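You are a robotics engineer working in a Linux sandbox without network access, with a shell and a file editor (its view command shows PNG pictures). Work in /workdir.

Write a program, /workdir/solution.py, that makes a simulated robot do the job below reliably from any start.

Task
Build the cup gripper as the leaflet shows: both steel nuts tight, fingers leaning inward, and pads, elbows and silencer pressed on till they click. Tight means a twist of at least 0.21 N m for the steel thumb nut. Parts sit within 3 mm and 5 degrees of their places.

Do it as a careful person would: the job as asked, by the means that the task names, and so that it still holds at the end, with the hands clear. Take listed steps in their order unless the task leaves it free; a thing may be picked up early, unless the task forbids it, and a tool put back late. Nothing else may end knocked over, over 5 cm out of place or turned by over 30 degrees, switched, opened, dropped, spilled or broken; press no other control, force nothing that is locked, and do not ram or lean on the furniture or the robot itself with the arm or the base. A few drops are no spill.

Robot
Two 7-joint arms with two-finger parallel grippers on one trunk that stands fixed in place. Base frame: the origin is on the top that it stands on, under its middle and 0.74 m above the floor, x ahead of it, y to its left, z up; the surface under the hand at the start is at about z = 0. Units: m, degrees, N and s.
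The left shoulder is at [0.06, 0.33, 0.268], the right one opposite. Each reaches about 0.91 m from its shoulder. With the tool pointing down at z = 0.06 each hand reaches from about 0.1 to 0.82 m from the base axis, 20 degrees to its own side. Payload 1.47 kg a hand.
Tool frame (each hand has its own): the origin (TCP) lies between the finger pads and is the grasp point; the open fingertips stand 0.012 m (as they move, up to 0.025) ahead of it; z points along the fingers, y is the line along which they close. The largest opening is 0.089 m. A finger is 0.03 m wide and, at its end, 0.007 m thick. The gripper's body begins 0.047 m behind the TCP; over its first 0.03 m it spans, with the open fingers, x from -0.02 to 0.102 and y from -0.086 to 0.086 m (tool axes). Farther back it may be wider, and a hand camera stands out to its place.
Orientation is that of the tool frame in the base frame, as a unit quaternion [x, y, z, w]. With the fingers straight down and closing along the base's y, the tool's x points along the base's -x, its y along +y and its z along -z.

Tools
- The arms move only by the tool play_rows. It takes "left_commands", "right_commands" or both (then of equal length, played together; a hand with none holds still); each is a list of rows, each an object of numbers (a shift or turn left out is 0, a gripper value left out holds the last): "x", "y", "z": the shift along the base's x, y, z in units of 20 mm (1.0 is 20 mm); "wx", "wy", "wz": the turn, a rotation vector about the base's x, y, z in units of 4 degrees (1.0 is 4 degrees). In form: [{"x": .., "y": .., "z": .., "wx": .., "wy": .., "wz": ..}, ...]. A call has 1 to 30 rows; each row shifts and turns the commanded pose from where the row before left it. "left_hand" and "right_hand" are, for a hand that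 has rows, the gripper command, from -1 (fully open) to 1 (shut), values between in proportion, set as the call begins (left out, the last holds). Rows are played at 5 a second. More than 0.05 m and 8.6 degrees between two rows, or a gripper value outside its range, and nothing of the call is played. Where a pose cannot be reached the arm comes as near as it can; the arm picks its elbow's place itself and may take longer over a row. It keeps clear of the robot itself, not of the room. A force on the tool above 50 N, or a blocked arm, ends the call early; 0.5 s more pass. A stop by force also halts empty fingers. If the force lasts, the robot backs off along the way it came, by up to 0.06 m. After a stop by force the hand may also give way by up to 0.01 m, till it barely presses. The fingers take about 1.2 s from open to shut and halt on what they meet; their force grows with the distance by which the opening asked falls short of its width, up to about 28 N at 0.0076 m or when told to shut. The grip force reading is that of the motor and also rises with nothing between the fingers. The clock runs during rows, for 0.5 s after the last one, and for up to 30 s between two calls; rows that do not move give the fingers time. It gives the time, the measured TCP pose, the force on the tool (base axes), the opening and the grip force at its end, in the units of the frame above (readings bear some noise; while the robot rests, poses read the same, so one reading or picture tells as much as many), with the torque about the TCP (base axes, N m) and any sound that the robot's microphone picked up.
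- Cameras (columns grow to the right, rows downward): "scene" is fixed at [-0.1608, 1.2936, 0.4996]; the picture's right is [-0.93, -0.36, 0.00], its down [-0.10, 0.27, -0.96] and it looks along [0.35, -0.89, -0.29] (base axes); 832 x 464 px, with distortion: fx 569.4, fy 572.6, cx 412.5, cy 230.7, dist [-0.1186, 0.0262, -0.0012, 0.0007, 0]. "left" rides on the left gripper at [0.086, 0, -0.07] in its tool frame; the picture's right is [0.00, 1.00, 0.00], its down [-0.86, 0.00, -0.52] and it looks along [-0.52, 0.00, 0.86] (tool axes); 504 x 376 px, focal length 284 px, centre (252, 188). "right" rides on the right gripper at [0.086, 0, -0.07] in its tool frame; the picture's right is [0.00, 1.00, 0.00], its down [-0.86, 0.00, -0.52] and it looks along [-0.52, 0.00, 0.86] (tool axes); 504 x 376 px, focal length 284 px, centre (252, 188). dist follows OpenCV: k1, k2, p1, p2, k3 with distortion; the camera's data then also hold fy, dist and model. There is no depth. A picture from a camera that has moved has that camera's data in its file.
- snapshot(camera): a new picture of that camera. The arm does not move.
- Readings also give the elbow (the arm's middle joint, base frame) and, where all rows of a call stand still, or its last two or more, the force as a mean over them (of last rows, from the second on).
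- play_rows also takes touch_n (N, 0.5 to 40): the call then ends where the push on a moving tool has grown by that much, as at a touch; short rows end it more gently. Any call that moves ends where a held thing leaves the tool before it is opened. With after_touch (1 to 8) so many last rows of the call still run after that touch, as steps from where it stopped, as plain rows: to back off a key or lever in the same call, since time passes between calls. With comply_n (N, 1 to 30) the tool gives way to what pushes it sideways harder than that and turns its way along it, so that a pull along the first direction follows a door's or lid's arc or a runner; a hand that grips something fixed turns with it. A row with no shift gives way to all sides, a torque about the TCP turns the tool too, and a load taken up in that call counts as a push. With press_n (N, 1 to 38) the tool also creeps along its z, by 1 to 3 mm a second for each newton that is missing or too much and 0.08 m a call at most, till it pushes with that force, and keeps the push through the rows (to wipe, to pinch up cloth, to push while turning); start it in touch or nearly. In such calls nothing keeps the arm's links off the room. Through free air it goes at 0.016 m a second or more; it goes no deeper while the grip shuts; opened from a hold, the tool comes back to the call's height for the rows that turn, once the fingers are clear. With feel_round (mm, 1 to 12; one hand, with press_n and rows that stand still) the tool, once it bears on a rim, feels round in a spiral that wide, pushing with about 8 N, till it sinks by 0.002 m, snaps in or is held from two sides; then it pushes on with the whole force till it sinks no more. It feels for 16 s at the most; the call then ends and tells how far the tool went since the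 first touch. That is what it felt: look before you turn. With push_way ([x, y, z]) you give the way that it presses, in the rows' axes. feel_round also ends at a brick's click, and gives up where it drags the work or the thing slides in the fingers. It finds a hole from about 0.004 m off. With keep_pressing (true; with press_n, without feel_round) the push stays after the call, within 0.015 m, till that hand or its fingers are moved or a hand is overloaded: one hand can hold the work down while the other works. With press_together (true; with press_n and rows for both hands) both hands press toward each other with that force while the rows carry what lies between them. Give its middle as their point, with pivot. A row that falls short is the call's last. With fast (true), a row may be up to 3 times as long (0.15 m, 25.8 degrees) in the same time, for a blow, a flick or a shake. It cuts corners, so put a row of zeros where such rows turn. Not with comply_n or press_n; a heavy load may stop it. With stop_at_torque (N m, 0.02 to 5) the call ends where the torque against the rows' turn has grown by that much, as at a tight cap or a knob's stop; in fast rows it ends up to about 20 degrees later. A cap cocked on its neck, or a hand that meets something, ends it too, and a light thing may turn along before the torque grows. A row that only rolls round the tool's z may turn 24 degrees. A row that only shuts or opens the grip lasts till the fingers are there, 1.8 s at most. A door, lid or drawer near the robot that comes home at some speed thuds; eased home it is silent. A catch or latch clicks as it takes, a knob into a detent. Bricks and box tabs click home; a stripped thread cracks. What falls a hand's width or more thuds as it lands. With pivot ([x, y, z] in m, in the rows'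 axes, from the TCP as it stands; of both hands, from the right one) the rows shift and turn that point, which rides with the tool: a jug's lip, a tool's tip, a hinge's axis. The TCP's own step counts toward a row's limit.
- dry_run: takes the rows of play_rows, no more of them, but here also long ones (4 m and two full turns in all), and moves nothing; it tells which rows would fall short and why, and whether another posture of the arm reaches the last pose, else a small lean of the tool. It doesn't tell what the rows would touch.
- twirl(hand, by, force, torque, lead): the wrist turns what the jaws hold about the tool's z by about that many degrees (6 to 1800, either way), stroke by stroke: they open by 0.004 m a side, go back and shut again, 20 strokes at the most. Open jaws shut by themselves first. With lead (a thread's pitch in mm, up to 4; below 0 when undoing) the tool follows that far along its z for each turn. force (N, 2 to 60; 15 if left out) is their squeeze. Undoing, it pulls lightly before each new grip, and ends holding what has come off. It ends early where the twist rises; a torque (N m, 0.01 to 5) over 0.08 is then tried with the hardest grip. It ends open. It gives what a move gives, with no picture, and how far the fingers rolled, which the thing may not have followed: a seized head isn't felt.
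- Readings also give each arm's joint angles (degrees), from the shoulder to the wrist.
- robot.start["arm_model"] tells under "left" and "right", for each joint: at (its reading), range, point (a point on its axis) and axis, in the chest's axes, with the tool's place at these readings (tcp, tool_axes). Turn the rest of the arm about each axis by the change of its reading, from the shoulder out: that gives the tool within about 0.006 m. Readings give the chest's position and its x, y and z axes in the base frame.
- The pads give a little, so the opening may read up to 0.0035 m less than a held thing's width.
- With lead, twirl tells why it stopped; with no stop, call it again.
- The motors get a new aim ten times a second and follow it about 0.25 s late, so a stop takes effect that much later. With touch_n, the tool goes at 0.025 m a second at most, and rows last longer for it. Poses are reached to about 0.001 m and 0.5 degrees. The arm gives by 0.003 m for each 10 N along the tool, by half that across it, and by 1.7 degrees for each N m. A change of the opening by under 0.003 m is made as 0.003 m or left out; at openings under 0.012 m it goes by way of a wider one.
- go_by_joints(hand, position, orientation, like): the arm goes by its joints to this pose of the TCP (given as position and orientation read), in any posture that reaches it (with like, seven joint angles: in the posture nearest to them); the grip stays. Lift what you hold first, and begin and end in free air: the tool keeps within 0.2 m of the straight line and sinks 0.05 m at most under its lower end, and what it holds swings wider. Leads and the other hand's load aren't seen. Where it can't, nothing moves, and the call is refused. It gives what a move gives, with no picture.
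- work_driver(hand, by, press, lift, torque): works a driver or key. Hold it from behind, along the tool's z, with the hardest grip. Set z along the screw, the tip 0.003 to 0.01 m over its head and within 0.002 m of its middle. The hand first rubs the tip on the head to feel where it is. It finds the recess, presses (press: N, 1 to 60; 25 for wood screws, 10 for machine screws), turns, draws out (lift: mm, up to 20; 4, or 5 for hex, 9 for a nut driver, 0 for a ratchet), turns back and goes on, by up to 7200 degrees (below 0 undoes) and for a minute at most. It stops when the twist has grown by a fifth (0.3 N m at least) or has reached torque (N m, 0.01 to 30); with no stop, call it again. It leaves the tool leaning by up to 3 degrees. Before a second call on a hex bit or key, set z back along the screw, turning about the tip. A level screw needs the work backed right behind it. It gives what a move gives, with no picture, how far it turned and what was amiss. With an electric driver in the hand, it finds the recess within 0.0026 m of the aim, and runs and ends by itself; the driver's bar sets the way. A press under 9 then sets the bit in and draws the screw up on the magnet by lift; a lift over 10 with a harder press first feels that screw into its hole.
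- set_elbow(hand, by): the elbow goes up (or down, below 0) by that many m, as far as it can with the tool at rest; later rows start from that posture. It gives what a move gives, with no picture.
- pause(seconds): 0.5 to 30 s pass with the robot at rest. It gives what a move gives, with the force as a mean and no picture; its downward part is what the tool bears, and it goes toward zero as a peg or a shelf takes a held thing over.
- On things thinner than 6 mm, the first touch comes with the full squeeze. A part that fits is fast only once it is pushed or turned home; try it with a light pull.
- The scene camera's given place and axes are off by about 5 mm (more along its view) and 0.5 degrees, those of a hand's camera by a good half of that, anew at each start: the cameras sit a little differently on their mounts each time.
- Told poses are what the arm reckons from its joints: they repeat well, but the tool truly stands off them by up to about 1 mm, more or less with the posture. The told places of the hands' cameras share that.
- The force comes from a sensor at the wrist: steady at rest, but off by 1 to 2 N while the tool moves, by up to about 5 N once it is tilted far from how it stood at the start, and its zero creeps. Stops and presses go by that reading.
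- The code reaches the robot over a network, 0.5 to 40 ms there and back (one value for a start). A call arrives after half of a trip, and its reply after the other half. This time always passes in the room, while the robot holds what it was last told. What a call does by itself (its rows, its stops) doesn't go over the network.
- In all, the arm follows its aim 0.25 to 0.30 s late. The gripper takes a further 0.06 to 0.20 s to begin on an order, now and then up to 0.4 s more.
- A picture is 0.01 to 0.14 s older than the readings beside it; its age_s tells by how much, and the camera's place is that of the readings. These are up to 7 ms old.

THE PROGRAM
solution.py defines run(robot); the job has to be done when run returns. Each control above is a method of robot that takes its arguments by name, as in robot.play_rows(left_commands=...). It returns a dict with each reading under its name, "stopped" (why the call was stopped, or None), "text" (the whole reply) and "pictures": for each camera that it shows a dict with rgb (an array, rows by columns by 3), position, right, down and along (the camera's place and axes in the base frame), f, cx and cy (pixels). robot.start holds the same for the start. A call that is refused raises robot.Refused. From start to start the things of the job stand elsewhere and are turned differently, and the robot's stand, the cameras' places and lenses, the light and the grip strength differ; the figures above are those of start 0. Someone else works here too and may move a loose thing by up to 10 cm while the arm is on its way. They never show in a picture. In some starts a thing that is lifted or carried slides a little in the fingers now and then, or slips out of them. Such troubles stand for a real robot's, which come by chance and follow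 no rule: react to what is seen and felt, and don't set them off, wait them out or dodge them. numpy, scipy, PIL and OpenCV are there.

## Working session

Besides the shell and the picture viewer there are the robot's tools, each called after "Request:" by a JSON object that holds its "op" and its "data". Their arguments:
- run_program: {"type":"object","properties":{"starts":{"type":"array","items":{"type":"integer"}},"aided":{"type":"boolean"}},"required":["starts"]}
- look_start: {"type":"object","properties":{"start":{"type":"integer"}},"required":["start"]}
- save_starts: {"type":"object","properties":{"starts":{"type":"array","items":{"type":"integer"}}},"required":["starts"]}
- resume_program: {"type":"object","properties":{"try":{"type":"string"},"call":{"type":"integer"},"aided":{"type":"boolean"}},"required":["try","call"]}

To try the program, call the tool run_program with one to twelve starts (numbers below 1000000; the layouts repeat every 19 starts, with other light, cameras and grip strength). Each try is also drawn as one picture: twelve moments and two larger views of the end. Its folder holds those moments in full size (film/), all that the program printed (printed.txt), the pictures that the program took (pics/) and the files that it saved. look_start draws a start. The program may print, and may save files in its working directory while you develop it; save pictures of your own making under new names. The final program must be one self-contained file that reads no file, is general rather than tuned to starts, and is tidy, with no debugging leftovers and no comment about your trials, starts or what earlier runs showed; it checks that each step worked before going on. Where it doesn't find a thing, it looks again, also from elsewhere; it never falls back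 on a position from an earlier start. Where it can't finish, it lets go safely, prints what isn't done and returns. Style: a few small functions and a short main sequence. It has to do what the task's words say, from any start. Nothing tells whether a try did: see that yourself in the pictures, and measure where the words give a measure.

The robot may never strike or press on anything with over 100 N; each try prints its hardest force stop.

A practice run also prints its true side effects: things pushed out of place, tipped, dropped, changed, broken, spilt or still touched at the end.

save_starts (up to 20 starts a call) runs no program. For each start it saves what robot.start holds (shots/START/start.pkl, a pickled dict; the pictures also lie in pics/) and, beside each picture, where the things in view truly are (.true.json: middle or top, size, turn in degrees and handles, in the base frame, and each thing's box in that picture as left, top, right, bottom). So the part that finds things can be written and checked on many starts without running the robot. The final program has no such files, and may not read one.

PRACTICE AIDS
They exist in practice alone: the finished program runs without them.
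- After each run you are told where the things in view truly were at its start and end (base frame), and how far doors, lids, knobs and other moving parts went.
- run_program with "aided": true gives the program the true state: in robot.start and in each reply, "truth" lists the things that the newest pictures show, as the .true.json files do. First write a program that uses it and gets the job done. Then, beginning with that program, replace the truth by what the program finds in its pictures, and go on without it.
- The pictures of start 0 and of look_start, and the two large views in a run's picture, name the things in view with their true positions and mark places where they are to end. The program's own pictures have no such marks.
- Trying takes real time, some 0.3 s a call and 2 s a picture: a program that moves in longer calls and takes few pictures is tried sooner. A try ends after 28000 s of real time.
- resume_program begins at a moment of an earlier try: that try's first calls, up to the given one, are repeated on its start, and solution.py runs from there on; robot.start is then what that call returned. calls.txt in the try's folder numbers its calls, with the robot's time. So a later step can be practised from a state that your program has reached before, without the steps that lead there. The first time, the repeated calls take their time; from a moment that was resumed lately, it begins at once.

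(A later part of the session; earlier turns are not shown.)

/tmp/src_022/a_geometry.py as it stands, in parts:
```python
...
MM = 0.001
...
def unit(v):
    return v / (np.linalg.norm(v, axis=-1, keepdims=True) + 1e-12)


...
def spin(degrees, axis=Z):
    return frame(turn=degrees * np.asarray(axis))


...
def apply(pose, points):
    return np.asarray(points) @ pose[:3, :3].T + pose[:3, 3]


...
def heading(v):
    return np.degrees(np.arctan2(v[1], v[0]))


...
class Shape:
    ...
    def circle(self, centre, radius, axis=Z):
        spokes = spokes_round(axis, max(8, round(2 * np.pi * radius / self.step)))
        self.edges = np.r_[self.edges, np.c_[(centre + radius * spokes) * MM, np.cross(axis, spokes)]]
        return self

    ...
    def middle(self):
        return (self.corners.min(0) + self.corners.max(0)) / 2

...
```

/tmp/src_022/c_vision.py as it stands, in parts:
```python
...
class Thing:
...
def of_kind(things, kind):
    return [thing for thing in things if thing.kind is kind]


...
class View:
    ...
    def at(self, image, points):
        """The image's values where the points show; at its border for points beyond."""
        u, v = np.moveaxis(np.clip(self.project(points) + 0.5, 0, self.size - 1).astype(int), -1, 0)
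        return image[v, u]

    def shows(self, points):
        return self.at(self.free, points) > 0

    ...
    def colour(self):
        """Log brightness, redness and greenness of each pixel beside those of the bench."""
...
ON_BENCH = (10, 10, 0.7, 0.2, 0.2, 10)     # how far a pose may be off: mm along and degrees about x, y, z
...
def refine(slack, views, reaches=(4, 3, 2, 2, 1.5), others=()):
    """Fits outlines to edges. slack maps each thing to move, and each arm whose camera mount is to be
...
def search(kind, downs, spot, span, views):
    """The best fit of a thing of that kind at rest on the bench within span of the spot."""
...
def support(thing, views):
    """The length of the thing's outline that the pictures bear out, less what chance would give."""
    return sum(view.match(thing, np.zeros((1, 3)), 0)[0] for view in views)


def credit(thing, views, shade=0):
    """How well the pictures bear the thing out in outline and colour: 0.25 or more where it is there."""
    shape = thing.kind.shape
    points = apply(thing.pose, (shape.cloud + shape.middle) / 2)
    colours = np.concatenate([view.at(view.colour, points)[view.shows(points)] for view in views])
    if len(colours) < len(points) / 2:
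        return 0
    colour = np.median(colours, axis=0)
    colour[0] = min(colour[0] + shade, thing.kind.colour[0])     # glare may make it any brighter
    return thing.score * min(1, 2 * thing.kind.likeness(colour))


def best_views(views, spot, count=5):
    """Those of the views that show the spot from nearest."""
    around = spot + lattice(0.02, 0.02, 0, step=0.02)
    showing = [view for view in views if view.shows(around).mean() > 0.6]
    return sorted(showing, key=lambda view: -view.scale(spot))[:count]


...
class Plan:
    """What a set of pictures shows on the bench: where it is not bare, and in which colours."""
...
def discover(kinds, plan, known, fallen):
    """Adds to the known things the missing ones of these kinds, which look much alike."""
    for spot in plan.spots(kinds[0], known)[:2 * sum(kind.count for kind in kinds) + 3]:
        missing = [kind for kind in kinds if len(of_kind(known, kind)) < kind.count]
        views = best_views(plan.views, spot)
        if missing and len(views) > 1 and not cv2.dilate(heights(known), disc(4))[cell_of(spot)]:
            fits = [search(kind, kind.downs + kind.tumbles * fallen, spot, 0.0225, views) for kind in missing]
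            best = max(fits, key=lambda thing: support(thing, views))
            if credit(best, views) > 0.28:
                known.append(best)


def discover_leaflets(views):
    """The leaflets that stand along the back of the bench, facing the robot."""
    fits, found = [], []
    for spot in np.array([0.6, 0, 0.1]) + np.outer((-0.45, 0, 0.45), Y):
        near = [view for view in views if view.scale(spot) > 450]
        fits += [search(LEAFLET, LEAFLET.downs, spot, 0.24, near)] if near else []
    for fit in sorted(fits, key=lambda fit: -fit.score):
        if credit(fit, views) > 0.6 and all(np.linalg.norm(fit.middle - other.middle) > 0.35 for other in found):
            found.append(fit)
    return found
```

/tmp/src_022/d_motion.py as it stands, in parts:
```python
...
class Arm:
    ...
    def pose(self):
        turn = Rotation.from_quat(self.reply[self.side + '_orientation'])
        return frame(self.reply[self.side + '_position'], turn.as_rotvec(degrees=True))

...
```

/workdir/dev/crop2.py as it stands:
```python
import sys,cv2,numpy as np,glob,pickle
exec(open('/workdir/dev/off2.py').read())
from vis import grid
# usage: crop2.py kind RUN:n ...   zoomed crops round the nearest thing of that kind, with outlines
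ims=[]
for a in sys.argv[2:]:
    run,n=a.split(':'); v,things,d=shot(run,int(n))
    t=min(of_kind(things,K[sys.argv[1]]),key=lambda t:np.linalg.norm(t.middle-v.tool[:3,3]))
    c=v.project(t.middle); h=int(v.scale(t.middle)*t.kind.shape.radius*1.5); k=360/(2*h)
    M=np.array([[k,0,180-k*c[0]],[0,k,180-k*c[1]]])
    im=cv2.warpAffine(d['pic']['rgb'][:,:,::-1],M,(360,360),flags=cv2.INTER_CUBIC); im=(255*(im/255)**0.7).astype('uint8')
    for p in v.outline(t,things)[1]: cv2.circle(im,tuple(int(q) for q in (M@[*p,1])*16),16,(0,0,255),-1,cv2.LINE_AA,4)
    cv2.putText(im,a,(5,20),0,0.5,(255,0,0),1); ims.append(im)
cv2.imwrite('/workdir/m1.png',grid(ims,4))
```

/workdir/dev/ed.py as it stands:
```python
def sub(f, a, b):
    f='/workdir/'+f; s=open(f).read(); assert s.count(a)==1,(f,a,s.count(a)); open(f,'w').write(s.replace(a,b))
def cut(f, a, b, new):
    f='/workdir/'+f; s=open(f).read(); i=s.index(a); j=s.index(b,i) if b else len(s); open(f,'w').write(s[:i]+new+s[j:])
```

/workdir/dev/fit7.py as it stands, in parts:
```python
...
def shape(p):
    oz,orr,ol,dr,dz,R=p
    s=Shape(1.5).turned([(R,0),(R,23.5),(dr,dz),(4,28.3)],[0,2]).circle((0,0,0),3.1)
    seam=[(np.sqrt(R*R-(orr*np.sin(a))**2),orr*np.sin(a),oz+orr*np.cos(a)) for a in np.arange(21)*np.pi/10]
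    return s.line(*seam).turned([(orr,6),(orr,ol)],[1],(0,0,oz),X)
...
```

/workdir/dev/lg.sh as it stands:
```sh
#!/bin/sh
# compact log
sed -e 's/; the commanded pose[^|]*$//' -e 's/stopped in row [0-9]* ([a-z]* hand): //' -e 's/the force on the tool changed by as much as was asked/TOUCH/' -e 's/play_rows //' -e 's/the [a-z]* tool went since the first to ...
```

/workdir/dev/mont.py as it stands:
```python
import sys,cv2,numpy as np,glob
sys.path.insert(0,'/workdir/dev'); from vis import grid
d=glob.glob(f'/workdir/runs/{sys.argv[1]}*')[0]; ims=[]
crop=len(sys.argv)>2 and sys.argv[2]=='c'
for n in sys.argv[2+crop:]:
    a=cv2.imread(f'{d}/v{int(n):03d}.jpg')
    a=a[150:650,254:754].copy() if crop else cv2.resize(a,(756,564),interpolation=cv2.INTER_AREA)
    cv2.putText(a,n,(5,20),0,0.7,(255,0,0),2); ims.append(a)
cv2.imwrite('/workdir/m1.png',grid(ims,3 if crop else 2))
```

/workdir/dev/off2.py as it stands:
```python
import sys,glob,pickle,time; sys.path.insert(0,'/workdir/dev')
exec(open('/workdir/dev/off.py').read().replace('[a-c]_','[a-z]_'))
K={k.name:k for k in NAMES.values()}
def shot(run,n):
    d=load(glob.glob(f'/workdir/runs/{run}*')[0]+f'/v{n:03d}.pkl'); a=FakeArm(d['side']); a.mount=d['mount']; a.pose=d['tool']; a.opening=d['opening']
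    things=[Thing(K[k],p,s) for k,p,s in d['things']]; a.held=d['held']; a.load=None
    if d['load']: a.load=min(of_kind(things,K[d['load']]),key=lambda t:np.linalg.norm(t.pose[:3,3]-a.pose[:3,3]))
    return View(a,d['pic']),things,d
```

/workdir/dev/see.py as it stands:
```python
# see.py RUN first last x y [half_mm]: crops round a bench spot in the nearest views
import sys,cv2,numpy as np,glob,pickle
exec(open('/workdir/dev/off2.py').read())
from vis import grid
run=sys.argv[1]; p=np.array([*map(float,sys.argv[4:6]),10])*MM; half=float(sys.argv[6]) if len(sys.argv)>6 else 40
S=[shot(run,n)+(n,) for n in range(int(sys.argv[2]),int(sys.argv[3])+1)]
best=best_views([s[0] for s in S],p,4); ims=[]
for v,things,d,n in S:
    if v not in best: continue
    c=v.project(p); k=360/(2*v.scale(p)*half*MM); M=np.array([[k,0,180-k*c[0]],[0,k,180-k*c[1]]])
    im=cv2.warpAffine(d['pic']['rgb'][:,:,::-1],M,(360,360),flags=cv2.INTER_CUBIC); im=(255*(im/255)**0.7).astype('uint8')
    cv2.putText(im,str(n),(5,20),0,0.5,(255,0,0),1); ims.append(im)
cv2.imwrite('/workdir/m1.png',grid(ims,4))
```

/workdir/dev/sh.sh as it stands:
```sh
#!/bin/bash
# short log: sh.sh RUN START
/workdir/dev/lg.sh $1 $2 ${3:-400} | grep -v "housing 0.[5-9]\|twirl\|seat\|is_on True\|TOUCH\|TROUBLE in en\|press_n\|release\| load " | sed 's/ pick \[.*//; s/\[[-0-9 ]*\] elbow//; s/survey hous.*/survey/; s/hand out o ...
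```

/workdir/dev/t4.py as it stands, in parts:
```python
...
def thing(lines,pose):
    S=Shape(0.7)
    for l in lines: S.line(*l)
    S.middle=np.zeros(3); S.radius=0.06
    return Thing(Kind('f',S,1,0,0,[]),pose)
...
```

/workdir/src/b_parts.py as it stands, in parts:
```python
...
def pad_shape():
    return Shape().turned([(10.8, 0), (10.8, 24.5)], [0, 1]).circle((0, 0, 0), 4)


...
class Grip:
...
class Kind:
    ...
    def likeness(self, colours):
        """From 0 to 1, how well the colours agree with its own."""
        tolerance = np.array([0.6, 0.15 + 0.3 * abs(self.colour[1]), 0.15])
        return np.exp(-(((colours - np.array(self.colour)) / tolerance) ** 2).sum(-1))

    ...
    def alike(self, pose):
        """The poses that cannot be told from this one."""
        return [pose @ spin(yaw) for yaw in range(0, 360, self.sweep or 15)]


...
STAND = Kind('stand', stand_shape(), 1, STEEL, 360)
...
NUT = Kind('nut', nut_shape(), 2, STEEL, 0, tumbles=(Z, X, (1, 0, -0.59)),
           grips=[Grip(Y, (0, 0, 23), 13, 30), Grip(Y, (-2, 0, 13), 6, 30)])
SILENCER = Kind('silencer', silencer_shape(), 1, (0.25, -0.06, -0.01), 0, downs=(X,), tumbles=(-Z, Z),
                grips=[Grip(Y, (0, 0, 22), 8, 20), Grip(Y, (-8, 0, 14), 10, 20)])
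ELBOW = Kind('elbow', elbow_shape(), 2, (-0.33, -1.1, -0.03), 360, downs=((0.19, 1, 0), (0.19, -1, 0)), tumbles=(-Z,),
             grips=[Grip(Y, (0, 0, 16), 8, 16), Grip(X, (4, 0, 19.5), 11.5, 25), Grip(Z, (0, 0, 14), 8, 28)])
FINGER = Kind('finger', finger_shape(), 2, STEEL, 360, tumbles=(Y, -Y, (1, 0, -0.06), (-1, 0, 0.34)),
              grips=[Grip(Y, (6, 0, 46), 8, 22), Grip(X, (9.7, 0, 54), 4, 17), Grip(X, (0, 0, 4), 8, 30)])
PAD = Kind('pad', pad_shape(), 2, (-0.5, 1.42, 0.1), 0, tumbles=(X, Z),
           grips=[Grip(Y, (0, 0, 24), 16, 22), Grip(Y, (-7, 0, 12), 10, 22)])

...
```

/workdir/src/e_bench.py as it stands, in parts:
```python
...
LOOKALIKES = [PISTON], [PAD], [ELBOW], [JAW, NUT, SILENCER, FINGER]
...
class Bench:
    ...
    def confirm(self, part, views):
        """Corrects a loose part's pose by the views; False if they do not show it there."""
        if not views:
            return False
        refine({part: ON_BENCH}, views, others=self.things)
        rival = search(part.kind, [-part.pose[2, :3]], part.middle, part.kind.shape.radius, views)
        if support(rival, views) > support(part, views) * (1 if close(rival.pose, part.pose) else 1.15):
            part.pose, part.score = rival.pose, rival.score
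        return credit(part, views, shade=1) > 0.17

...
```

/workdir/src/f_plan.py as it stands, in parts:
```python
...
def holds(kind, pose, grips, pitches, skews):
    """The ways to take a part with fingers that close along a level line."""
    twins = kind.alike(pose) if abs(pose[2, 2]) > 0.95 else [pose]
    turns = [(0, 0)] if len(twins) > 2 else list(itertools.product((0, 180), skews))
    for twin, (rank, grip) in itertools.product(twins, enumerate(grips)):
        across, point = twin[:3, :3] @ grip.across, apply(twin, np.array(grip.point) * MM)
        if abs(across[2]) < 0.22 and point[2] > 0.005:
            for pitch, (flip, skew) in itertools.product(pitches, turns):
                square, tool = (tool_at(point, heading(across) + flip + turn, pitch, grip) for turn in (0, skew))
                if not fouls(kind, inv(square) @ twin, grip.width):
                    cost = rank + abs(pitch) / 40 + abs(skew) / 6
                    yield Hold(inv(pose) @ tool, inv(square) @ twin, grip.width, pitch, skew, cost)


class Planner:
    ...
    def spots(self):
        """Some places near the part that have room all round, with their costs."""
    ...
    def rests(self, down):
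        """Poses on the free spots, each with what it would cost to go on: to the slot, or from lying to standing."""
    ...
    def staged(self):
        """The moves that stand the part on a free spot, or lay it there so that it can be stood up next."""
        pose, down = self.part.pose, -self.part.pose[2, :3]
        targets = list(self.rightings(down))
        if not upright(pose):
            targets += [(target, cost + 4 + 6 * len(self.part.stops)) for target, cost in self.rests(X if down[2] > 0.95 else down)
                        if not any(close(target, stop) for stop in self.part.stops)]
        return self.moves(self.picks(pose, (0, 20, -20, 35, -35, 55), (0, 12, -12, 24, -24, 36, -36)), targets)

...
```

```bash
cd /workdir && export OMP_NUM_THREADS=1 OPENBLAS_NUM_THREADS=1; grep "move elbow \[226" runs/024_start24/log.txt | cut -c1-260; dev/sh.sh 024 25 | awk '/DROP right pad/,0' | head -20; dev/lg.sh 024 25 400 | grep survey | tail -2; dev/lg.sh 024 27 400 | awk '/===== left finger/,/DROP left/' | grep "survey\|move"; python - <<'E'
exec(open('/workdir/dev/off2.py').read())
v,things,d=shot('024_start25',107)
t=min(of_kind(things,ELBOW),key=lambda t:np.linalg.norm(t.middle-v.tool[:3,3])); shape=t.kind.shape
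points = apply(t.pose, (shape.cloud + shape.middle) / 2); print(np.median(v.at(v.colour,points)[v.shows(points)],axis=0),v.shows(points).mean(),t.kind.colour)
E
python dev/mont.py 024_start25 107
```

```text
[ 831.8 c358] move elbow [226.5 331.5   7. ] left stage [381.5 292.    0. ] up=True w25 pitch 55 skew -12 cost 9.6 pick [ 182.9    1.8   28.1 -170.8   -8.8   54.3] place [336.4  -9.6  31.  -39.7  22.3  26.9] 4s 2 dry
[2185.9 c1042] DROP right pad [393.7 -31.9 71.7]
[2286.4 c1097] survey
[2286.4 c1099] move pad [ 369.2 -220.8 11.5] right FINAL w22 pitch 0 skew 0 cost 1.0
[2299.1 c1103] v195 confirm pad True 0.64 [-0.2 -0.2 0.4] [-0. 0. -8.5]
[2308.0 c1110] picked True opening 19.6 
[2329.2 c1126] done True right pad 0.63 [ 0.5 -0.7 -0.6] 
[2329.2 c1126] ===== left pad
[2329.2 c1128] move pad [446.7 -41.1 10.7] right stage [388.1 -31.4 10.8] up=False w22 pitch -35 skew 0 cost 8.3
[2339.4 c1132] v198 confirm pad True 0.53 [ 1.1 -1.4 -0.1] [ 0. 0. -0.]
[2348.3 c1139] picked True opening 19.2 
[2377.1 c1154] move pad [382. -42. 10.8] left stage [ 316. -130. 0.] up=True w22 pitch -35 skew 0 cost 2.1
[2389.0 c1159] v199 confirm pad True 0.65 [-11.3 -20. -0.1] [ -0. -0. -179.7]
[2389.0 c1159] picked False opening 36.0 
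[2389.0 c1159] TROUBLE in choose_move no arm can carry the pad
[2484.2 c1208] survey
[2484.2 c1208] TROUBLE in choose_move no arm can carry the pad
[2569.8 c1254] survey
[2569.8 c1254] TROUBLE in choose_move no arm can carry the pad
[2656.6 c1300] survey
[2656.6 c1300] TROUBLE in choose_move no arm can carry the pad
[2915.7 c1438] survey hous(239,85 0.62) leaf(570,124 0.86) pad(383,-41 0.58)
[3001.7 c1484] survey hous(239,85 0.57) leaf(570,124 0.86) pad(383,-41 0.55)
[1641.8 c751] TROUBLE in choose_move no arm can carry the finger
[1736.3 c800] survey hous(237,134 0.67) leaf(563,23 0.85) pad(303,-55 0.54) pad(256,-193 0.58) fing(474,691 0.23)
[1736.3 c800] TROUBLE in choose_move no arm can carry the finger
[1823.5 c846] survey hous(237,135 0.60) leaf(563,23 0.85) pad(303,-55 0.54) pad(256,-192 0.55) fing(476,713 0.35)
[1823.5 c846] TROUBLE in choose_move no arm can carry the finger
[1910.8 c892] survey hous(237,135 0.53) leaf(563,23 0.85) pad(303,-55 0.52) pad(256,-192 0.51) fing(477,735 0.34)
[1910.8 c892] TROUBLE in choose_move no arm can carry the finger
[1999.9 c938] survey hous(237,134 0.63) leaf(563,23 0.85) pad(303,-55 0.52) pad(256,-193 0.57)
[2108.5 c982] survey hous(237,135 0.60) leaf(563,23 0.85) pad(303,-55 0.53) pad(256,-193 0.52) fing(306,-242 0.52)
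[2108.5 c984] move finger [ 306.1 -241.8 11.4] right stage [ 351.3 -254.8 0. ] up=True w17 pitch 55 skew 12 cost 7.7 pick [259.5 13.2 34. 112.1 51. 20.7] place [310.7 18.7 67.3 41.3 -23.1 26.3] 2s 2 dry
[2158.9 c1005] move finger [ 350. -254. 37.9] right FINAL w22 pitch 0 skew 0 cost 0.1 pick [296.6 15.3 63. -45.3 0. 0. ] place [541. 68.7 118.4 21.3 0.2 0.2] 0s 2 dry
[2166.9 c1011] move finger [ 345.9 -250.2 37.6] right FINAL w22 pitch 0 skew 0 cost 0.1 pick [293.8 16.2 62.7 -48.1 0. 0. ] place [541. 68.7 118.4 21.3 0.2 0.2] 0s 2 dry
[nan nan nan] 0.0 (-0.33, -1.1, -0.03)
numpy/_core/fromnumeric.py:3860: RuntimeWarning: Mean of empty slice.
  return _methods._mean(a, axis=axis, dtype=dtype,
numpy/_core/_methods.py:136: RuntimeWarning: invalid value encountered in divide
  ret = um.true_divide(
```

View /workdir/m1.png

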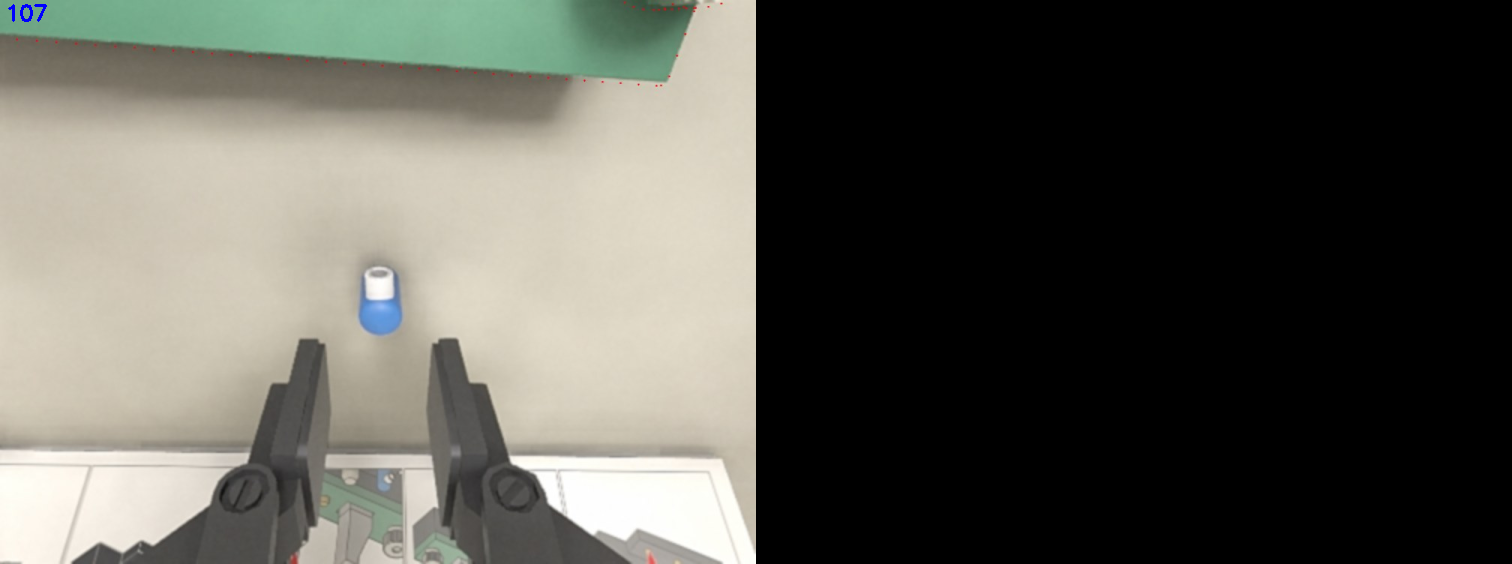

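```bash
cd /workdir && export OMP_NUM_THREADS=1 OPENBLAS_NUM_THREADS=1; cat > dev/t27.py <<'E'
# t27.py RUN firstview kind x y : why a fallen part is (not) found
exec(open('/workdir/dev/off2.py').read())
run,n0,kind=sys.argv[1],int(sys.argv[2]),K[sys.argv[3]]; p=np.array([*map(float,sys.argv[4:6]),12])*MM
S=[shot(run,n) for n in range(n0,n0+18)]; views=[s[0] for s in S]; known=[Thing(STAND,np.eye(4))]+[t for t in S[0][1] if np.linalg.norm((t.middle-p)[:2])>0.03 and not (t.kind is kind and t.middle[1]>0.5)]
plan=Plan(views); spots=plan.spots([k for k in LOOKALIKES if kind in k][0][0],known); print(len(spots),(spots[:10,:2]*1000).round().tolist())
spot=spots[np.linalg.norm(spots-p,axis=1).argmin()]; print('nearest',spot*1000)
vs=best_views(views,spot)
for down in kind.downs+kind.tumbles:
    t=search(kind,[down],spot,0.0225,vs); print(np.array(down),t.middle*1000,f'yaw {heading(t.pose[:3,2] if abs(t.pose[2,2])<.9 else t.pose[:3,0]):.0f} support {support(t,vs)*1000:.0f} score {t.score:.2f} credit {credit(t,vs):.2f}')
E
python dev/t27.py 024_start27 95 finger 307 -242;  python dev/t27.py 024_start27 116 finger 307 -242; python dev/see.py 024_start27 95 112 307 -242 60; cp m1.png m2.png; python dev/crop2.py pad 024_start25:198 024_start25:199; python - <<'E'
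import cv2,numpy as np
a=cv2.imread('/workdir/m2.png');b=cv2.imread('/workdir/m1.png'); w=max(a.shape[1],b.shape[1])
cv2.imwrite('/workdir/m1.png',np.vstack([np.pad(x,((0,0),(0,w-x.shape[1]),(0,0))) for x in (a,b)]))
E
```

```text
37 [[292.0, -212.0], [200.0, 624.0], [680.0, 72.0], [308.0, 192.0], [476.0, 636.0], [-112.0, 52.0], [688.0, -80.0], [180.0, 512.0], [232.0, 544.0], [-112.0, -52.0]]
nearest [ 292. -212.   12.]
[-0. -0. -1.] [ 299.66 -221.86   37.81] yaw 23 support 0 score 0.15 credit 0.15
[0. 1. 0.] [ 304.61 -236.31   11.01] yaw -68 support 295 score 0.24 credit 0.24
[-0. -1. -0.] [ 294.66 -234.53   11.04] yaw -92 support 176 score 0.17 credit 0.17
[ 1.    0.   -0.06] [ 296.5  -227.78   15.9 ] yaw 111 support 136 score 0.19 credit 0.19
[-1.    0.    0.34] [ 298.03 -231.95    7.34] yaw 111 support 214 score 0.25 credit 0.25
30 [[292.0, -212.0], [200.0, 628.0], [308.0, 212.0], [276.0, 596.0], [720.0, 104.0], [368.0, 520.0], [308.0, 116.0], [400.0, 604.0], [312.0, 520.0], [676.0, 316.0]]
nearest [ 292. -212.   12.]
[-0. -0. -1.] [ 293.67 -219.75   37.96] yaw 110 support 51 score 0.17 credit 0.17
[0. 1. 0.] [ 304.44 -236.53   10.66] yaw -66 support 367 score 0.28 credit 0.28
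[-0. -1. -0.] [ 300.36 -225.53   10.89] yaw 106 support 229 score 0.26 credit 0.26
[ 1.    0.   -0.06] [ 295.   -224.28   15.73] yaw 109 support 235 score 0.26 credit 0.26
[-1.    0.    0.34] [ 296.68 -228.85    7.16] yaw 109 support 282 score 0.27 credit 0.27
```

View /workdir/m1.png

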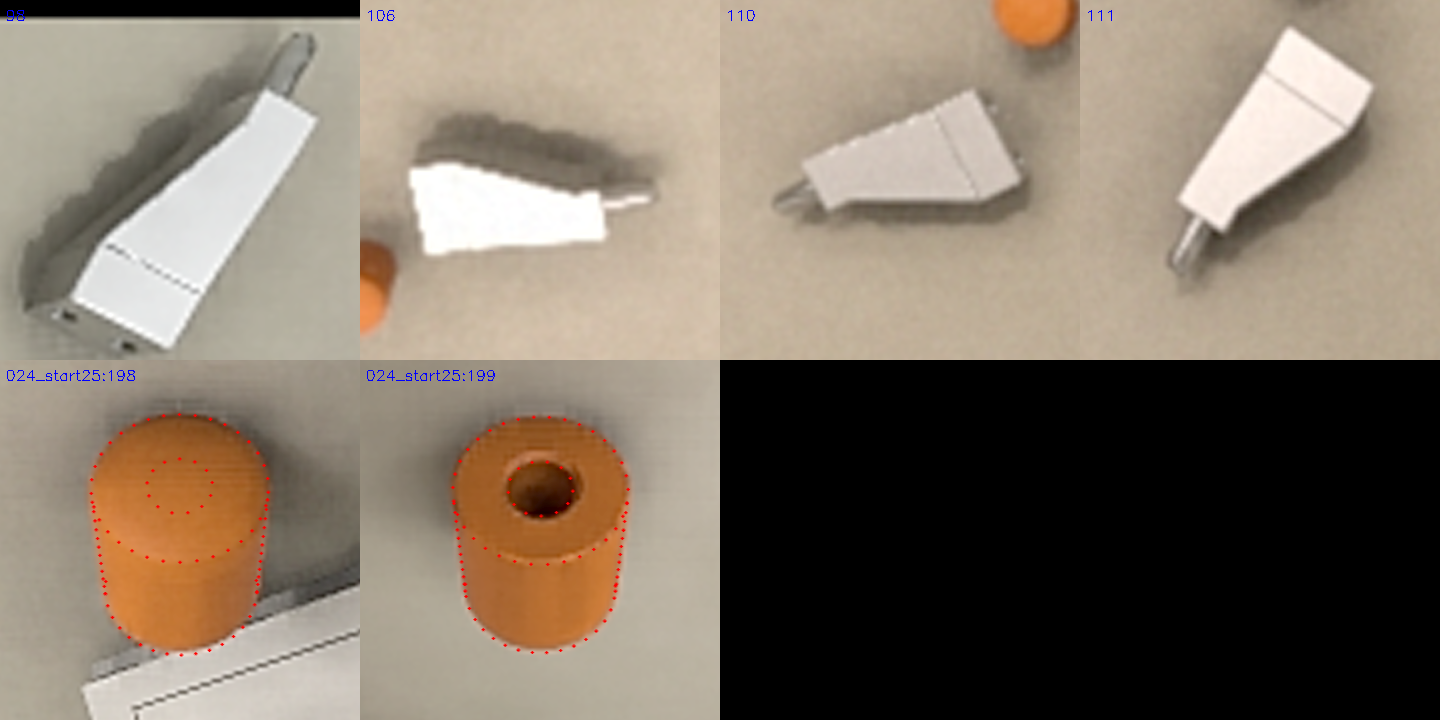

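```bash
cd /workdir && export OMP_NUM_THREADS=1 OPENBLAS_NUM_THREADS=1; python - <<'E'
exec(open('/workdir/dev/ed.py').read())
f='src/b_parts.py'
sub(f,"""        \"\"\"The poses that cannot be told from this one.\"\"\"
        return [pose @ spin(yaw) for yaw in range(0, 360, self.sweep or 15)]""","""        \"\"\"The poses that cannot be told from this one, turned about the vertical.\"\"\"
        return [pose @ spin(yaw) for yaw in range(0, 360, self.sweep or 15)] if abs(pose[2, 2]) > 0.95 else [pose]""")
sub(f,"[0, 1]).circle((0, 0, 0), 4)","[0, 1]).circle((0, 0, 0), 4.8).circle((0, 0, 0), 3.7)")
sub(f,"Grip(Y, (-2, 0, 13), 6, 30)","Grip(Y, (2, 0, 13), 6, 30)")
sub(f,"Grip(Y, (-8, 0, 14), 10, 20)","Grip(Y, (8, 0, 14), 10, 20)")
sub(f,"Grip(Y, (-7, 0, 12), 10, 22)","Grip(Y, (7, 0, 12), 10, 22)")
sub(f,"""(0.19, -1, 0)), tumbles=(-Z,),
             grips=[Grip(Y, (0, 0, 16), 8, 16), Grip(X, (4, 0, 19.5), 11.5, 25), Grip(Z, (0, 0, 14), 8, 28)])""","""(0.19, -1, 0)),
             tumbles=(-Z, Z, -X), grips=[Grip(Y, (0, 0, 22), 14, 16), Grip(X, (4, 0, 19.5), 11.5, 25),
                                         Grip(Z, (0, 0, 14), 8, 28), Grip(Y, (10, 0, 17), 9, 16)])""")
f='src/f_plan.py'
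sub(f,"""    twins = kind.alike(pose) if abs(pose[2, 2]) > 0.95 else [pose]
""","""    twins = kind.alike(pose)
""")
sub(f,"self.rests(X if down[2] > 0.95 else down)","self.rests(-X if down[2] > 0.95 else down)")
sub(f,"(0, 12, -12, 24, -24, 36, -36)","(0, 12, -12, 24, -24)")
f='src/e_bench.py'
sub(f,"search(part.kind, [-part.pose[2, :3]], part.middle, part.kind.shape.radius, views)","search(part.kind, part.kind.downs + part.kind.tumbles, part.middle, part.kind.shape.radius, views)")
f='src/c_vision.py'
sub(f,"""    colour = np.median(colours, axis=0)
    colour[0] = min(colour[0] + shade, thing.kind.colour[0])     # glare may make it any brighter
    return thing.score * min(1, 2 * thing.kind.likeness(colour))""","""    colours[:, 0] = np.minimum(colours[:, 0] + shade, thing.kind.colour[0])     # glare may make it any brighter
    return thing.score * min(1, 2 * np.quantile(thing.kind.likeness(colours), 0.7))""")
sub(f,"points = apply(thing.pose, (shape.cloud + shape.middle) / 2)","points = apply(thing.pose, 0.7 * shape.cloud + 0.3 * shape.middle)")
cut(f,"            fits = [search(kind, kind.downs + kind.tumbles * fallen","def discover_leaflets","""            fits = [search(kind, kind.downs + kind.tumbles * fallen, spot, 0.04 if fallen else 0.0225, views) for kind in missing]
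            best = max(fits, key=lambda thing: support(thing, views))
            if credit(best, views) > 0.28 and all(np.linalg.norm(best.middle - thing.middle) > 0.015 for thing in known):
                known.append(best)


""")
E
cat > dev/t28.py <<'E'
# close looks: does confirm keep the right attitude?
exec(open('/workdir/dev/off2.py').read())
import re
class B: pass
for run in sys.argv[1:]:
    for l in open(f'/workdir/runs/{run}/log.txt'):
        m=re.search(r'v(\d+) confirm (\w+) (\w+) (\S+)',l)
        if not m or m[3]=='False': continue
        n=int(m[1]); v,things,d=shot(run,n); kind=K[m[2]]
        part=min(of_kind(things,kind),key=lambda t:np.linalg.norm(t.middle-v.tool[:3,3]+0.05*Z)); t0=time.time()
        own=-part.pose[2,:3]; refine({part:ON_BENCH},[v],others=things); s0=support(part,[v])
        others=[dn for dn in kind.downs+kind.tumbles if unit(np.array(dn,float))@own<0.97]
        r=search(kind,others,part.middle,kind.shape.radius,[v]) if others else None
        ratio=support(r,[v])/s0 if r else 0; c=credit(part,[v],1)
        if ratio>0.85 or c<0.25 or c<0.9*part.score: print(run,n,kind.name,own,f'score {part.score:.2f} credit {c:.2f} ratio {ratio:.2f}',r and -r.pose[2,:3],f'{time.time()-t0:.1f}s')
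E
(python dev/t28.py 022_start0 022_start23 022_start32 023_start34 024_start26 > /tmp/a.txt 2>&1 & python dev/t28.py 022_start35 024_start24 024_start25 024_start27 > /tmp/b.txt 2>&1; wait); cat /tmp/a.txt /tmp/b.txt
```

```text
022_start0 48 elbow [ 0.19 -0.98  0.  ] score 0.57 credit 0.57 ratio 0.86 [-1.  0.  0.] 0.3s
022_start0 50 elbow [-0.  0. -1.] score 0.60 credit 0.60 ratio 0.85 [-0. -0.  1.] 0.3s
022_start0 54 elbow [ 0.19 -0.98  0.  ] score 0.62 credit 0.62 ratio 0.88 [ 0.19  0.98 -0.  ] 0.3s
022_start0 56 elbow [-0.  0. -1.] score 0.61 credit 0.61 ratio 0.94 [-0. -0.  1.] 0.3s
022_start0 66 pad [ 0. -0. -1.] score 0.59 credit 0.59 ratio 0.91 [-0.  0.  1.] 0.1s
022_start0 69 pad [ 0. -0. -1.] score 0.56 credit 0.56 ratio 0.88 [-0. -0.  1.] 0.1s
022_start0 70 pad [ 0. -0. -1.] score 0.53 credit 0.53 ratio 0.94 [-0.  0.  1.] 0.1s
022_start23 67 elbow [-0.  0. -1.] score 0.63 credit 0.63 ratio 0.86 [-0. -0.  1.] 0.3s
022_start23 70 elbow [ 0.19 -0.98 -0.  ] score 0.51 credit 0.51 ratio 0.95 [-1. -0.  0.] 0.3s
022_start23 72 elbow [-0. -0. -1.] score 0.54 credit 0.54 ratio 0.93 [-0.  0.  1.] 0.3s
022_start23 83 pad [ 0.  0. -1.] score 0.63 credit 0.63 ratio 0.89 [-0. -0.  1.] 0.1s
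022_start23 86 pad [ 0. -0. -1.] score 0.65 credit 0.65 ratio 0.90 [-0. -0.  1.] 0.1s
022_start32 74 elbow [-0. -0. -1.] score 0.68 credit 0.68 ratio 0.87 [-0. -0.  1.] 0.3s
022_start32 85 pad [ 0.  0. -1.] score 0.57 credit 0.57 ratio 0.89 [-0.  0.  1.] 0.1s
022_start32 89 pad [-0. -0. -1.] score 0.48 credit 0.48 ratio 0.93 [0. 0. 1.] 0.1s
023_start34 68 jaw [0.   0.97 0.23] score 0.63 credit 0.63 ratio 0.99 [-0.   -0.97  0.23] 2.4s
024_start26 48 elbow [ 0.19 -0.98 -0.  ] score 0.64 credit 0.64 ratio 0.85 [0.19 0.98 0.  ] 0.3s
024_start26 74 elbow [ 0.  0. -1.] score 0.62 credit 0.62 ratio 0.85 [-0. -0.  1.] 0.3s
024_start26 93 elbow [-0. -0. -1.] score 0.38 credit 0.38 ratio 2.02 [-0.  0.  1.] 0.3s
022_start35 55 elbow [-0. -0. -1.] score 0.61 credit 0.61 ratio 0.99 [-0.  0.  1.] 0.3s
022_start35 65 pad [ 0.  0. -1.] score 0.47 credit 0.47 ratio 0.89 [-0.  0.  1.] 0.1s
024_start24 109 elbow [ 0. -0. -1.] score 0.64 credit 0.64 ratio 0.87 [-0. -0.  1.] 0.3s
024_start24 128 elbow [ 0. -0. -1.] score 0.40 credit 0.40 ratio 1.29 [-0. -0.  1.] 0.3s
024_start24 129 elbow [ 0.  0. -1.] score 0.32 credit 0.32 ratio 2.15 [-0. -0.  1.] 0.3s
024_start24 130 elbow [ 0.  0. -1.] score 0.30 credit 0.30 ratio 2.30 [ 0. -0.  1.] 0.3s
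024_start25 61 elbow [ 0.19 -0.98  0.  ] score 0.61 credit 0.61 ratio 0.91 [ 0.19  0.98 -0.  ] 0.3s
024_start25 62 elbow [ 0. -0. -1.] score 0.62 credit 0.62 ratio 0.86 [-0. -0.  1.] 0.3s
024_start25 82 elbow [0.19 0.98 0.  ] score 0.55 credit 0.55 ratio 0.89 [ 0.19 -0.98 -0.  ] 0.3s
024_start25 88 elbow [ 0.  0. -1.] score 0.62 credit 0.62 ratio 0.95 [ 0. -0.  1.] 0.3s
024_start25 126 elbow [ 0. -0. -1.] score 0.62 credit 0.62 ratio 0.95 [-0. -0.  1.] 0.3s
024_start25 152 finger [ 1.    0.   -0.06] score 0.55 credit 0.55 ratio 0.87 [-0.95 -0.    0.32] 2.0s
024_start25 199 pad [0.97 0.26 0.  ] score 0.53 credit 0.53 ratio 0.98 [1. 0. 0.] 0.1s
024_start27 44 elbow [ 0.  0. -1.] score 0.64 credit 0.64 ratio 0.98 [-0. -0.  1.] 0.3s
024_start27 64 elbow [ 0. -0. -1.] score 0.64 credit 0.64 ratio 0.92 [-0.  0.  1.] 0.3s
024_start27 69 elbow [ 0.19  0.98 -0.  ] score 0.54 credit 0.54 ratio 0.91 [ 0.19 -0.98 -0.  ] 0.3s
024_start27 70 elbow [-0. -0. -1.] score 0.65 credit 0.65 ratio 0.91 [-0.  0.  1.] 0.3s
024_start27 90 elbow [0.19 0.98 0.  ] score 0.52 credit 0.52 ratio 0.90 [-1.  0. -0.] 0.3s
024_start27 91 elbow [-0. -0. -1.] score 0.61 credit 0.61 ratio 0.86 [-0. -0.  1.] 0.3s
024_start27 230 pad [ 0.  0. -1.] score 0.65 credit 0.65 ratio 0.89 [-0. -0.  1.] 0.2s
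024_start27 249 pad [ 0. -0. -1.] score 0.57 credit 0.57 ratio 0.92 [-0.  0.  1.] 0.1s
024_start27 274 pad [-0.  0. -1.] score 0.39 credit 0.39 ratio 0.89 [0. 0. 1.] 0.1s
```

```bash
cd /workdir && export OMP_NUM_THREADS=1 OPENBLAS_NUM_THREADS=1; cat dev/post.py; grep -H ELBOW runs/02[234]*/log.txt | cut -c1-160; python dev/t24.py elbow | sed 's/\[patch [^]]*\] tilt0 F.*/F/'
```

```text
import re,sys,glob,numpy as np
rows=[]
for f in sorted(sum((glob.glob(f'/workdir/runs/{r}*/log.txt') for r in sys.argv[1:]),[])):
    cur=None
    for l in open(f):
        m=re.search(r'move (\w+) .*(left|right) .*pick \[([^]]*)\] place \[([^]]*)\]',l)
        if m: cur=(m[1],m[2],np.array(m[3].split(),float),np.array(m[4].split(),float))
        m=re.search(r'(picked True|release).*\[([^]]*)\] (drift|elbow)',l)
        if m and cur:
            p=cur[2 if m[1][0]=='p' else 3]
            if np.hypot(*p[4:])>10: rows.append((p[5],f[14:25],cur[0][:4],cur[1][0],m[1][:4],p.round().astype(int),m[2]))
for r in sorted(rows,key=lambda r:r[0]): print(*r[1:])
runs/022_start23/log.txt:[1138.5 c450]     ELBOW play_rows left [0.0509, 0.587, 0.4179] [77.1, -55.2, -113.4, 146.1, 16.4, 17.2, -115.8]
runs/022_start23/log.txt:[1154.2 c459]     ELBOW play_rows left [0.316, 0.318, 0.4192] [172.4, -54.1, -118.6, 104.1, -57.6, 93.8, -1.7]
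runs/022_start23/log.txt:[1383.5 c609]     ELBOW play_rows left [0.2339, 0.5269, 0.4079] [123.0, -68.6, -48.4, 181.0, -48.9, 68.0, 108.7]
runs/022_start23/log.txt:[1389.8 c614]     ELBOW play_rows left [0.2968, 0.4967, 0.3352] [134.5, -78.6, -80.1, 180.9, -80.0, 78.3, 119.7]
runs/022_start23/log.txt:[1399.9 c618]     ELBOW play_rows left [0.2, 0.592, 0.2801] [109.9, -93.7, -53.9, 150.0, -59.7, 110.6, 69.1]
runs/022_start23/log.txt:[1405.5 c623]     ELBOW play_rows left [0.195, 0.595, 0.267] [108.4, -95.7, -58.0, 152.5, -63.8, 109.5, 68.1]
runs/022_start23/log.txt:[1410.8 c626]     ELBOW play_rows left [0.188, 0.5979, 0.2569] [106.5, -97.0, -61.8, 154.6, -67.3, 108.2, 67.4]
runs/022_start23/log.txt:[1416.3 c630]     ELBOW play_rows left [0.184, 0.5999, 0.2561] [105.7, -97.2, -62.0, 155.0, -67.4, 107.8, 67.0]
runs/022_start23/log.txt:[1427.1 c635]     ELBOW play_rows left [-0.005, 0.617, 0.3139] [70.9, -89.0, -38.1, 112.4, -62.8, 136.1, 65.4]
runs/022_start35/log.txt:[ 405.0 c230]     ELBOW play_rows right [-0.1888, -0.395, 0.4179] [5.7, -66.1, -48.6, 179.9, -48.6, 66.1, -68.8]
runs/022_start35/log.txt:[ 410.2 c234]     ELBOW play_rows right [-0.181, -0.4459, 0.398] [15.1, -67.2, -70.4, 180.0, -70.4, 67.3, -59.4]
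runs/024_start24/log.txt:[ 845.9 c361]     ELBOW play_rows left [0.1141, 0.592, 0.3999] [90.3, -64.0, -86.2, 131.4, -25.0, 110.9, -126.5]
runs/024_start24/log.txt:[ 851.7 c366]     ELBOW play_rows left [0.1299, 0.6051, 0.3572] [94.0, -69.6, -105.2, 136.3, -41.1, 98.1, -128.6]
elbow [-0. -0. -1.] 0: F
elbow [-0. -0. -1.] 100: F
elbow [0. 0. 1.] 0: [patch 10x6 n32 half 7.7] tilt90 L w16 p55 s24 c25.1 5s; [patch 6x5 n23 half 7.7] tilt0 U w16 p55 s0 c5.5 4s; F
elbow [0. 0. 1.] 100: [patch 10x6 n32 half 7.7] tilt90 L w16 p55 s12 c19.9 5s; [patch 6x5 n23 half 7.7] tilt0 U w16 p55 s0 c4.9 4s; F
elbow [-1. -0. -0.] 0: [patch 16x3 n66 half 7.6] tilt90 L w16 p0 s0 c8.7 5s; [patch 6x5 n23 half 7.7] tilt0 U w16 p55 s0 c4.5 4s; F
elbow [-1. -0. -0.] 100: [patch 16x3 n66 half 7.6] tilt90 L w16 p0 s0 c8.8 5s; [patch 6x5 n23 half 7.7] tilt0 U w16 p55 s0 c4.5 5s; F
elbow [0.19 1.   0.  ] 0: [patch 8x7 n41 half 11.5] tilt0 U w25 p55 s0 c5.9 3s; F
elbow [0.19 1.   0.  ] 100: [patch 17x4 n90 half 11.5] tilt90 L w25 p0 s0 c10.8 4s; [patch 8x7 n41 half 11.5] tilt0 U w25 p55 s0 c5.7 3s; F
elbow [ 0.19 -1.    0.  ] 0: [patch 3x5 n10 half 12.4] tilt0 U w25 p55 s12 c10.6 3s; F
elbow [ 0.19 -1.    0.  ] 100: [patch 17x4 n90 half 11.5] tilt90 L w25 p0 s0 c10.8 3s; [patch 3x5 n10 half 12.4] tilt0 U w25 p55 s0 c5.8 3s; F
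```

```bash
cd /workdir && dev/lg.sh 022 23 260 | awk '/===== left pad/,0' | grep "move\|picked\|release\|ELBOW" | head -8; dev/lg.sh 022 23 260 | grep -B4 -A3 "1138.5\|1154.2" | grep "move\|picked\|release" ; dev/lg.sh 022 35 260 | grep -B3 -A3 "405.0" | grep "move\|picked\|release"; python dev/post.py 022 023 024 | awk '{s=$0; n=split(s,a,"]"); split(a[2],j," "); if (j[3]>45||j[3]<-45) print}'
```

```text
[1366.1 c605] move pad [ 54.3 152. 12. ] left FINAL w22 pitch 0 skew 0 cost 4.8 pick [178.1 -91.8 32.8 76.3 0. 0. ] place [269.9 -24.6 146.3 9.2 0.2 -0.1] 1s 14 dry
[1383.5 c609] ELBOW left [0.2339, 0.5269, 0.4079] [123.0, -68.6, -48.4, 181.0, -48.9, 68.0, 108.7]
[1389.8 c614] ELBOW left [0.2968, 0.4967, 0.3352] [134.5, -78.6, -80.1, 180.9, -80.0, 78.3, 119.7]
[1393.5 c617] picked True opening 19.6 [136 -86 -64 179 -64 87 119] elbow
[1399.9 c618] ELBOW left [0.2, 0.592, 0.2801] [109.9, -93.7, -53.9, 150.0, -59.7, 110.6, 69.1]
[1405.5 c623] ELBOW left [0.195, 0.595, 0.267] [108.4, -95.7, -58.0, 152.5, -63.8, 109.5, 68.1]
[1410.8 c626] ELBOW left [0.188, 0.5979, 0.2569] [106.5, -97.0, -61.8, 154.6, -67.3, 108.2, 67.4]
[1416.3 c630] ELBOW left [0.184, 0.5999, 0.2561] [105.7, -97.2, -62.0, 155.0, -67.4, 107.8, 67.0]
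[1120.5 c442] move elbow [481. 377.9 7.4] left stage [436. 124. 0.] up=True w25 pitch 55 skew 0 cost 11.9 pick [416. 8.5 28.1 -63.7 -49.3 -24.4] place [438.8 -31.1 31. -48.2 26.1 23.3] 2s 2 dry
[1142.3 c453] picked True opening 24.4 [ 71 -50 -105 148 20 22 -113] elbow
[1155.5 c460] release [ 0. -0.4 0.8] [ 172 -54 -119 104 -58 94 -2] elbow
[1168.9 c468] move elbow [432. 124. 14.2] right FINAL w16 pitch 0 skew 0 cost 3.2 pick [589.5 50.4 33. -50.4 0. 0. ] place [596.5 70.8 49.2 -70.8 -0.3 -0.1] 0s 2 dry
[ 394.2 c226] move nut [ 225.1 -412. 10.1] right FINAL w30 pitch 0 skew 0 cost 1.8 pick [184.3 -26.4 34.5 100.9 -0. -0. ] place [330.2 53.3 83. 21.6 -0. -0. ] 0s 2 dry
[ 415.0 c238] picked True opening 29.7 [ 14 -75 -59 179 -58 76 -62] elbow
023_start34 elbo r pick [565  50  28  51  43 -35]  -24   57   67  127   24    8 -102
024_start27 elbo r pick [552  54  28  55  45 -32]   -4   37   48  122   62   30 -131
023_start34 sile r rele [641  58  28  62  49 -26]    7   60   48   98   30   31 -112
022_start23 elbo l pick [416   8  28 -64 -49 -24]   71  -50 -105  148   20   22 -113
024_start25 fing r pick [339  67  33 -53 -28 -21]  16 -30  70 167 -23  13  94
023_start34 nut r pick [ 433   32   30 -122   30  -18]  68   9 -46 142  71  41  53
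024_start25 elbo l pick [404 -36  28 -73 -53 -16]  120  -44 -109  142   23   36 -121
024_start25 fing r pick [325  29  33  71  33 -11]   72  -18  -62  159   36   34 -121
022_start0/ sile r rele [439  78  31  72  33 -11]  -2  41  64 140  -2  22 -92
024_start26 elbo r rele [ 561   57   31 -106   34  -10]  -7  59  60 110 -23  36 105
022_start32 elbo r pick [285  20  28  90  55   0]   82  -52 -102  151   -7   52 -114
023_start34 nut r rele [242  52  28  98  54   8]  128  -36 -117  152    8   52 -139
024_start25 elbo l rele [417 -41  31 -68  32  13]  175  -54 -110  118  -69   93   -9
022_start32 elbo r rele [281  24  30  17  -6  19]  81   5 -53 150  -1  46 -13
024_start25 fing r rele [348  36  53 -66  47  21]  64  38 -54 122  54  94   6
022_start23 elbo l rele [439 -31  31 -48  26  23]  172  -54 -119  104  -58   94   -2
023_start34 pist r rele [300  28  47 -58  43  26] -53  38  60 134   0  66  43
024_start24 elbo l rele [336 -10  31 -40  22  27]  146  -33 -124  127  -41   76    2
022_start35 jaw r pick [402  82  42 119  48  27]   20   43   49  110    9   79 -134
022_start32 elbo r rele [376 -11  31  -9   5  35]  131  -35 -140  114  -16   75   20
024_start24 elbo l pick [ 183    2   28 -171   -9   54]   92  -68 -100  137  -36  101 -128
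```

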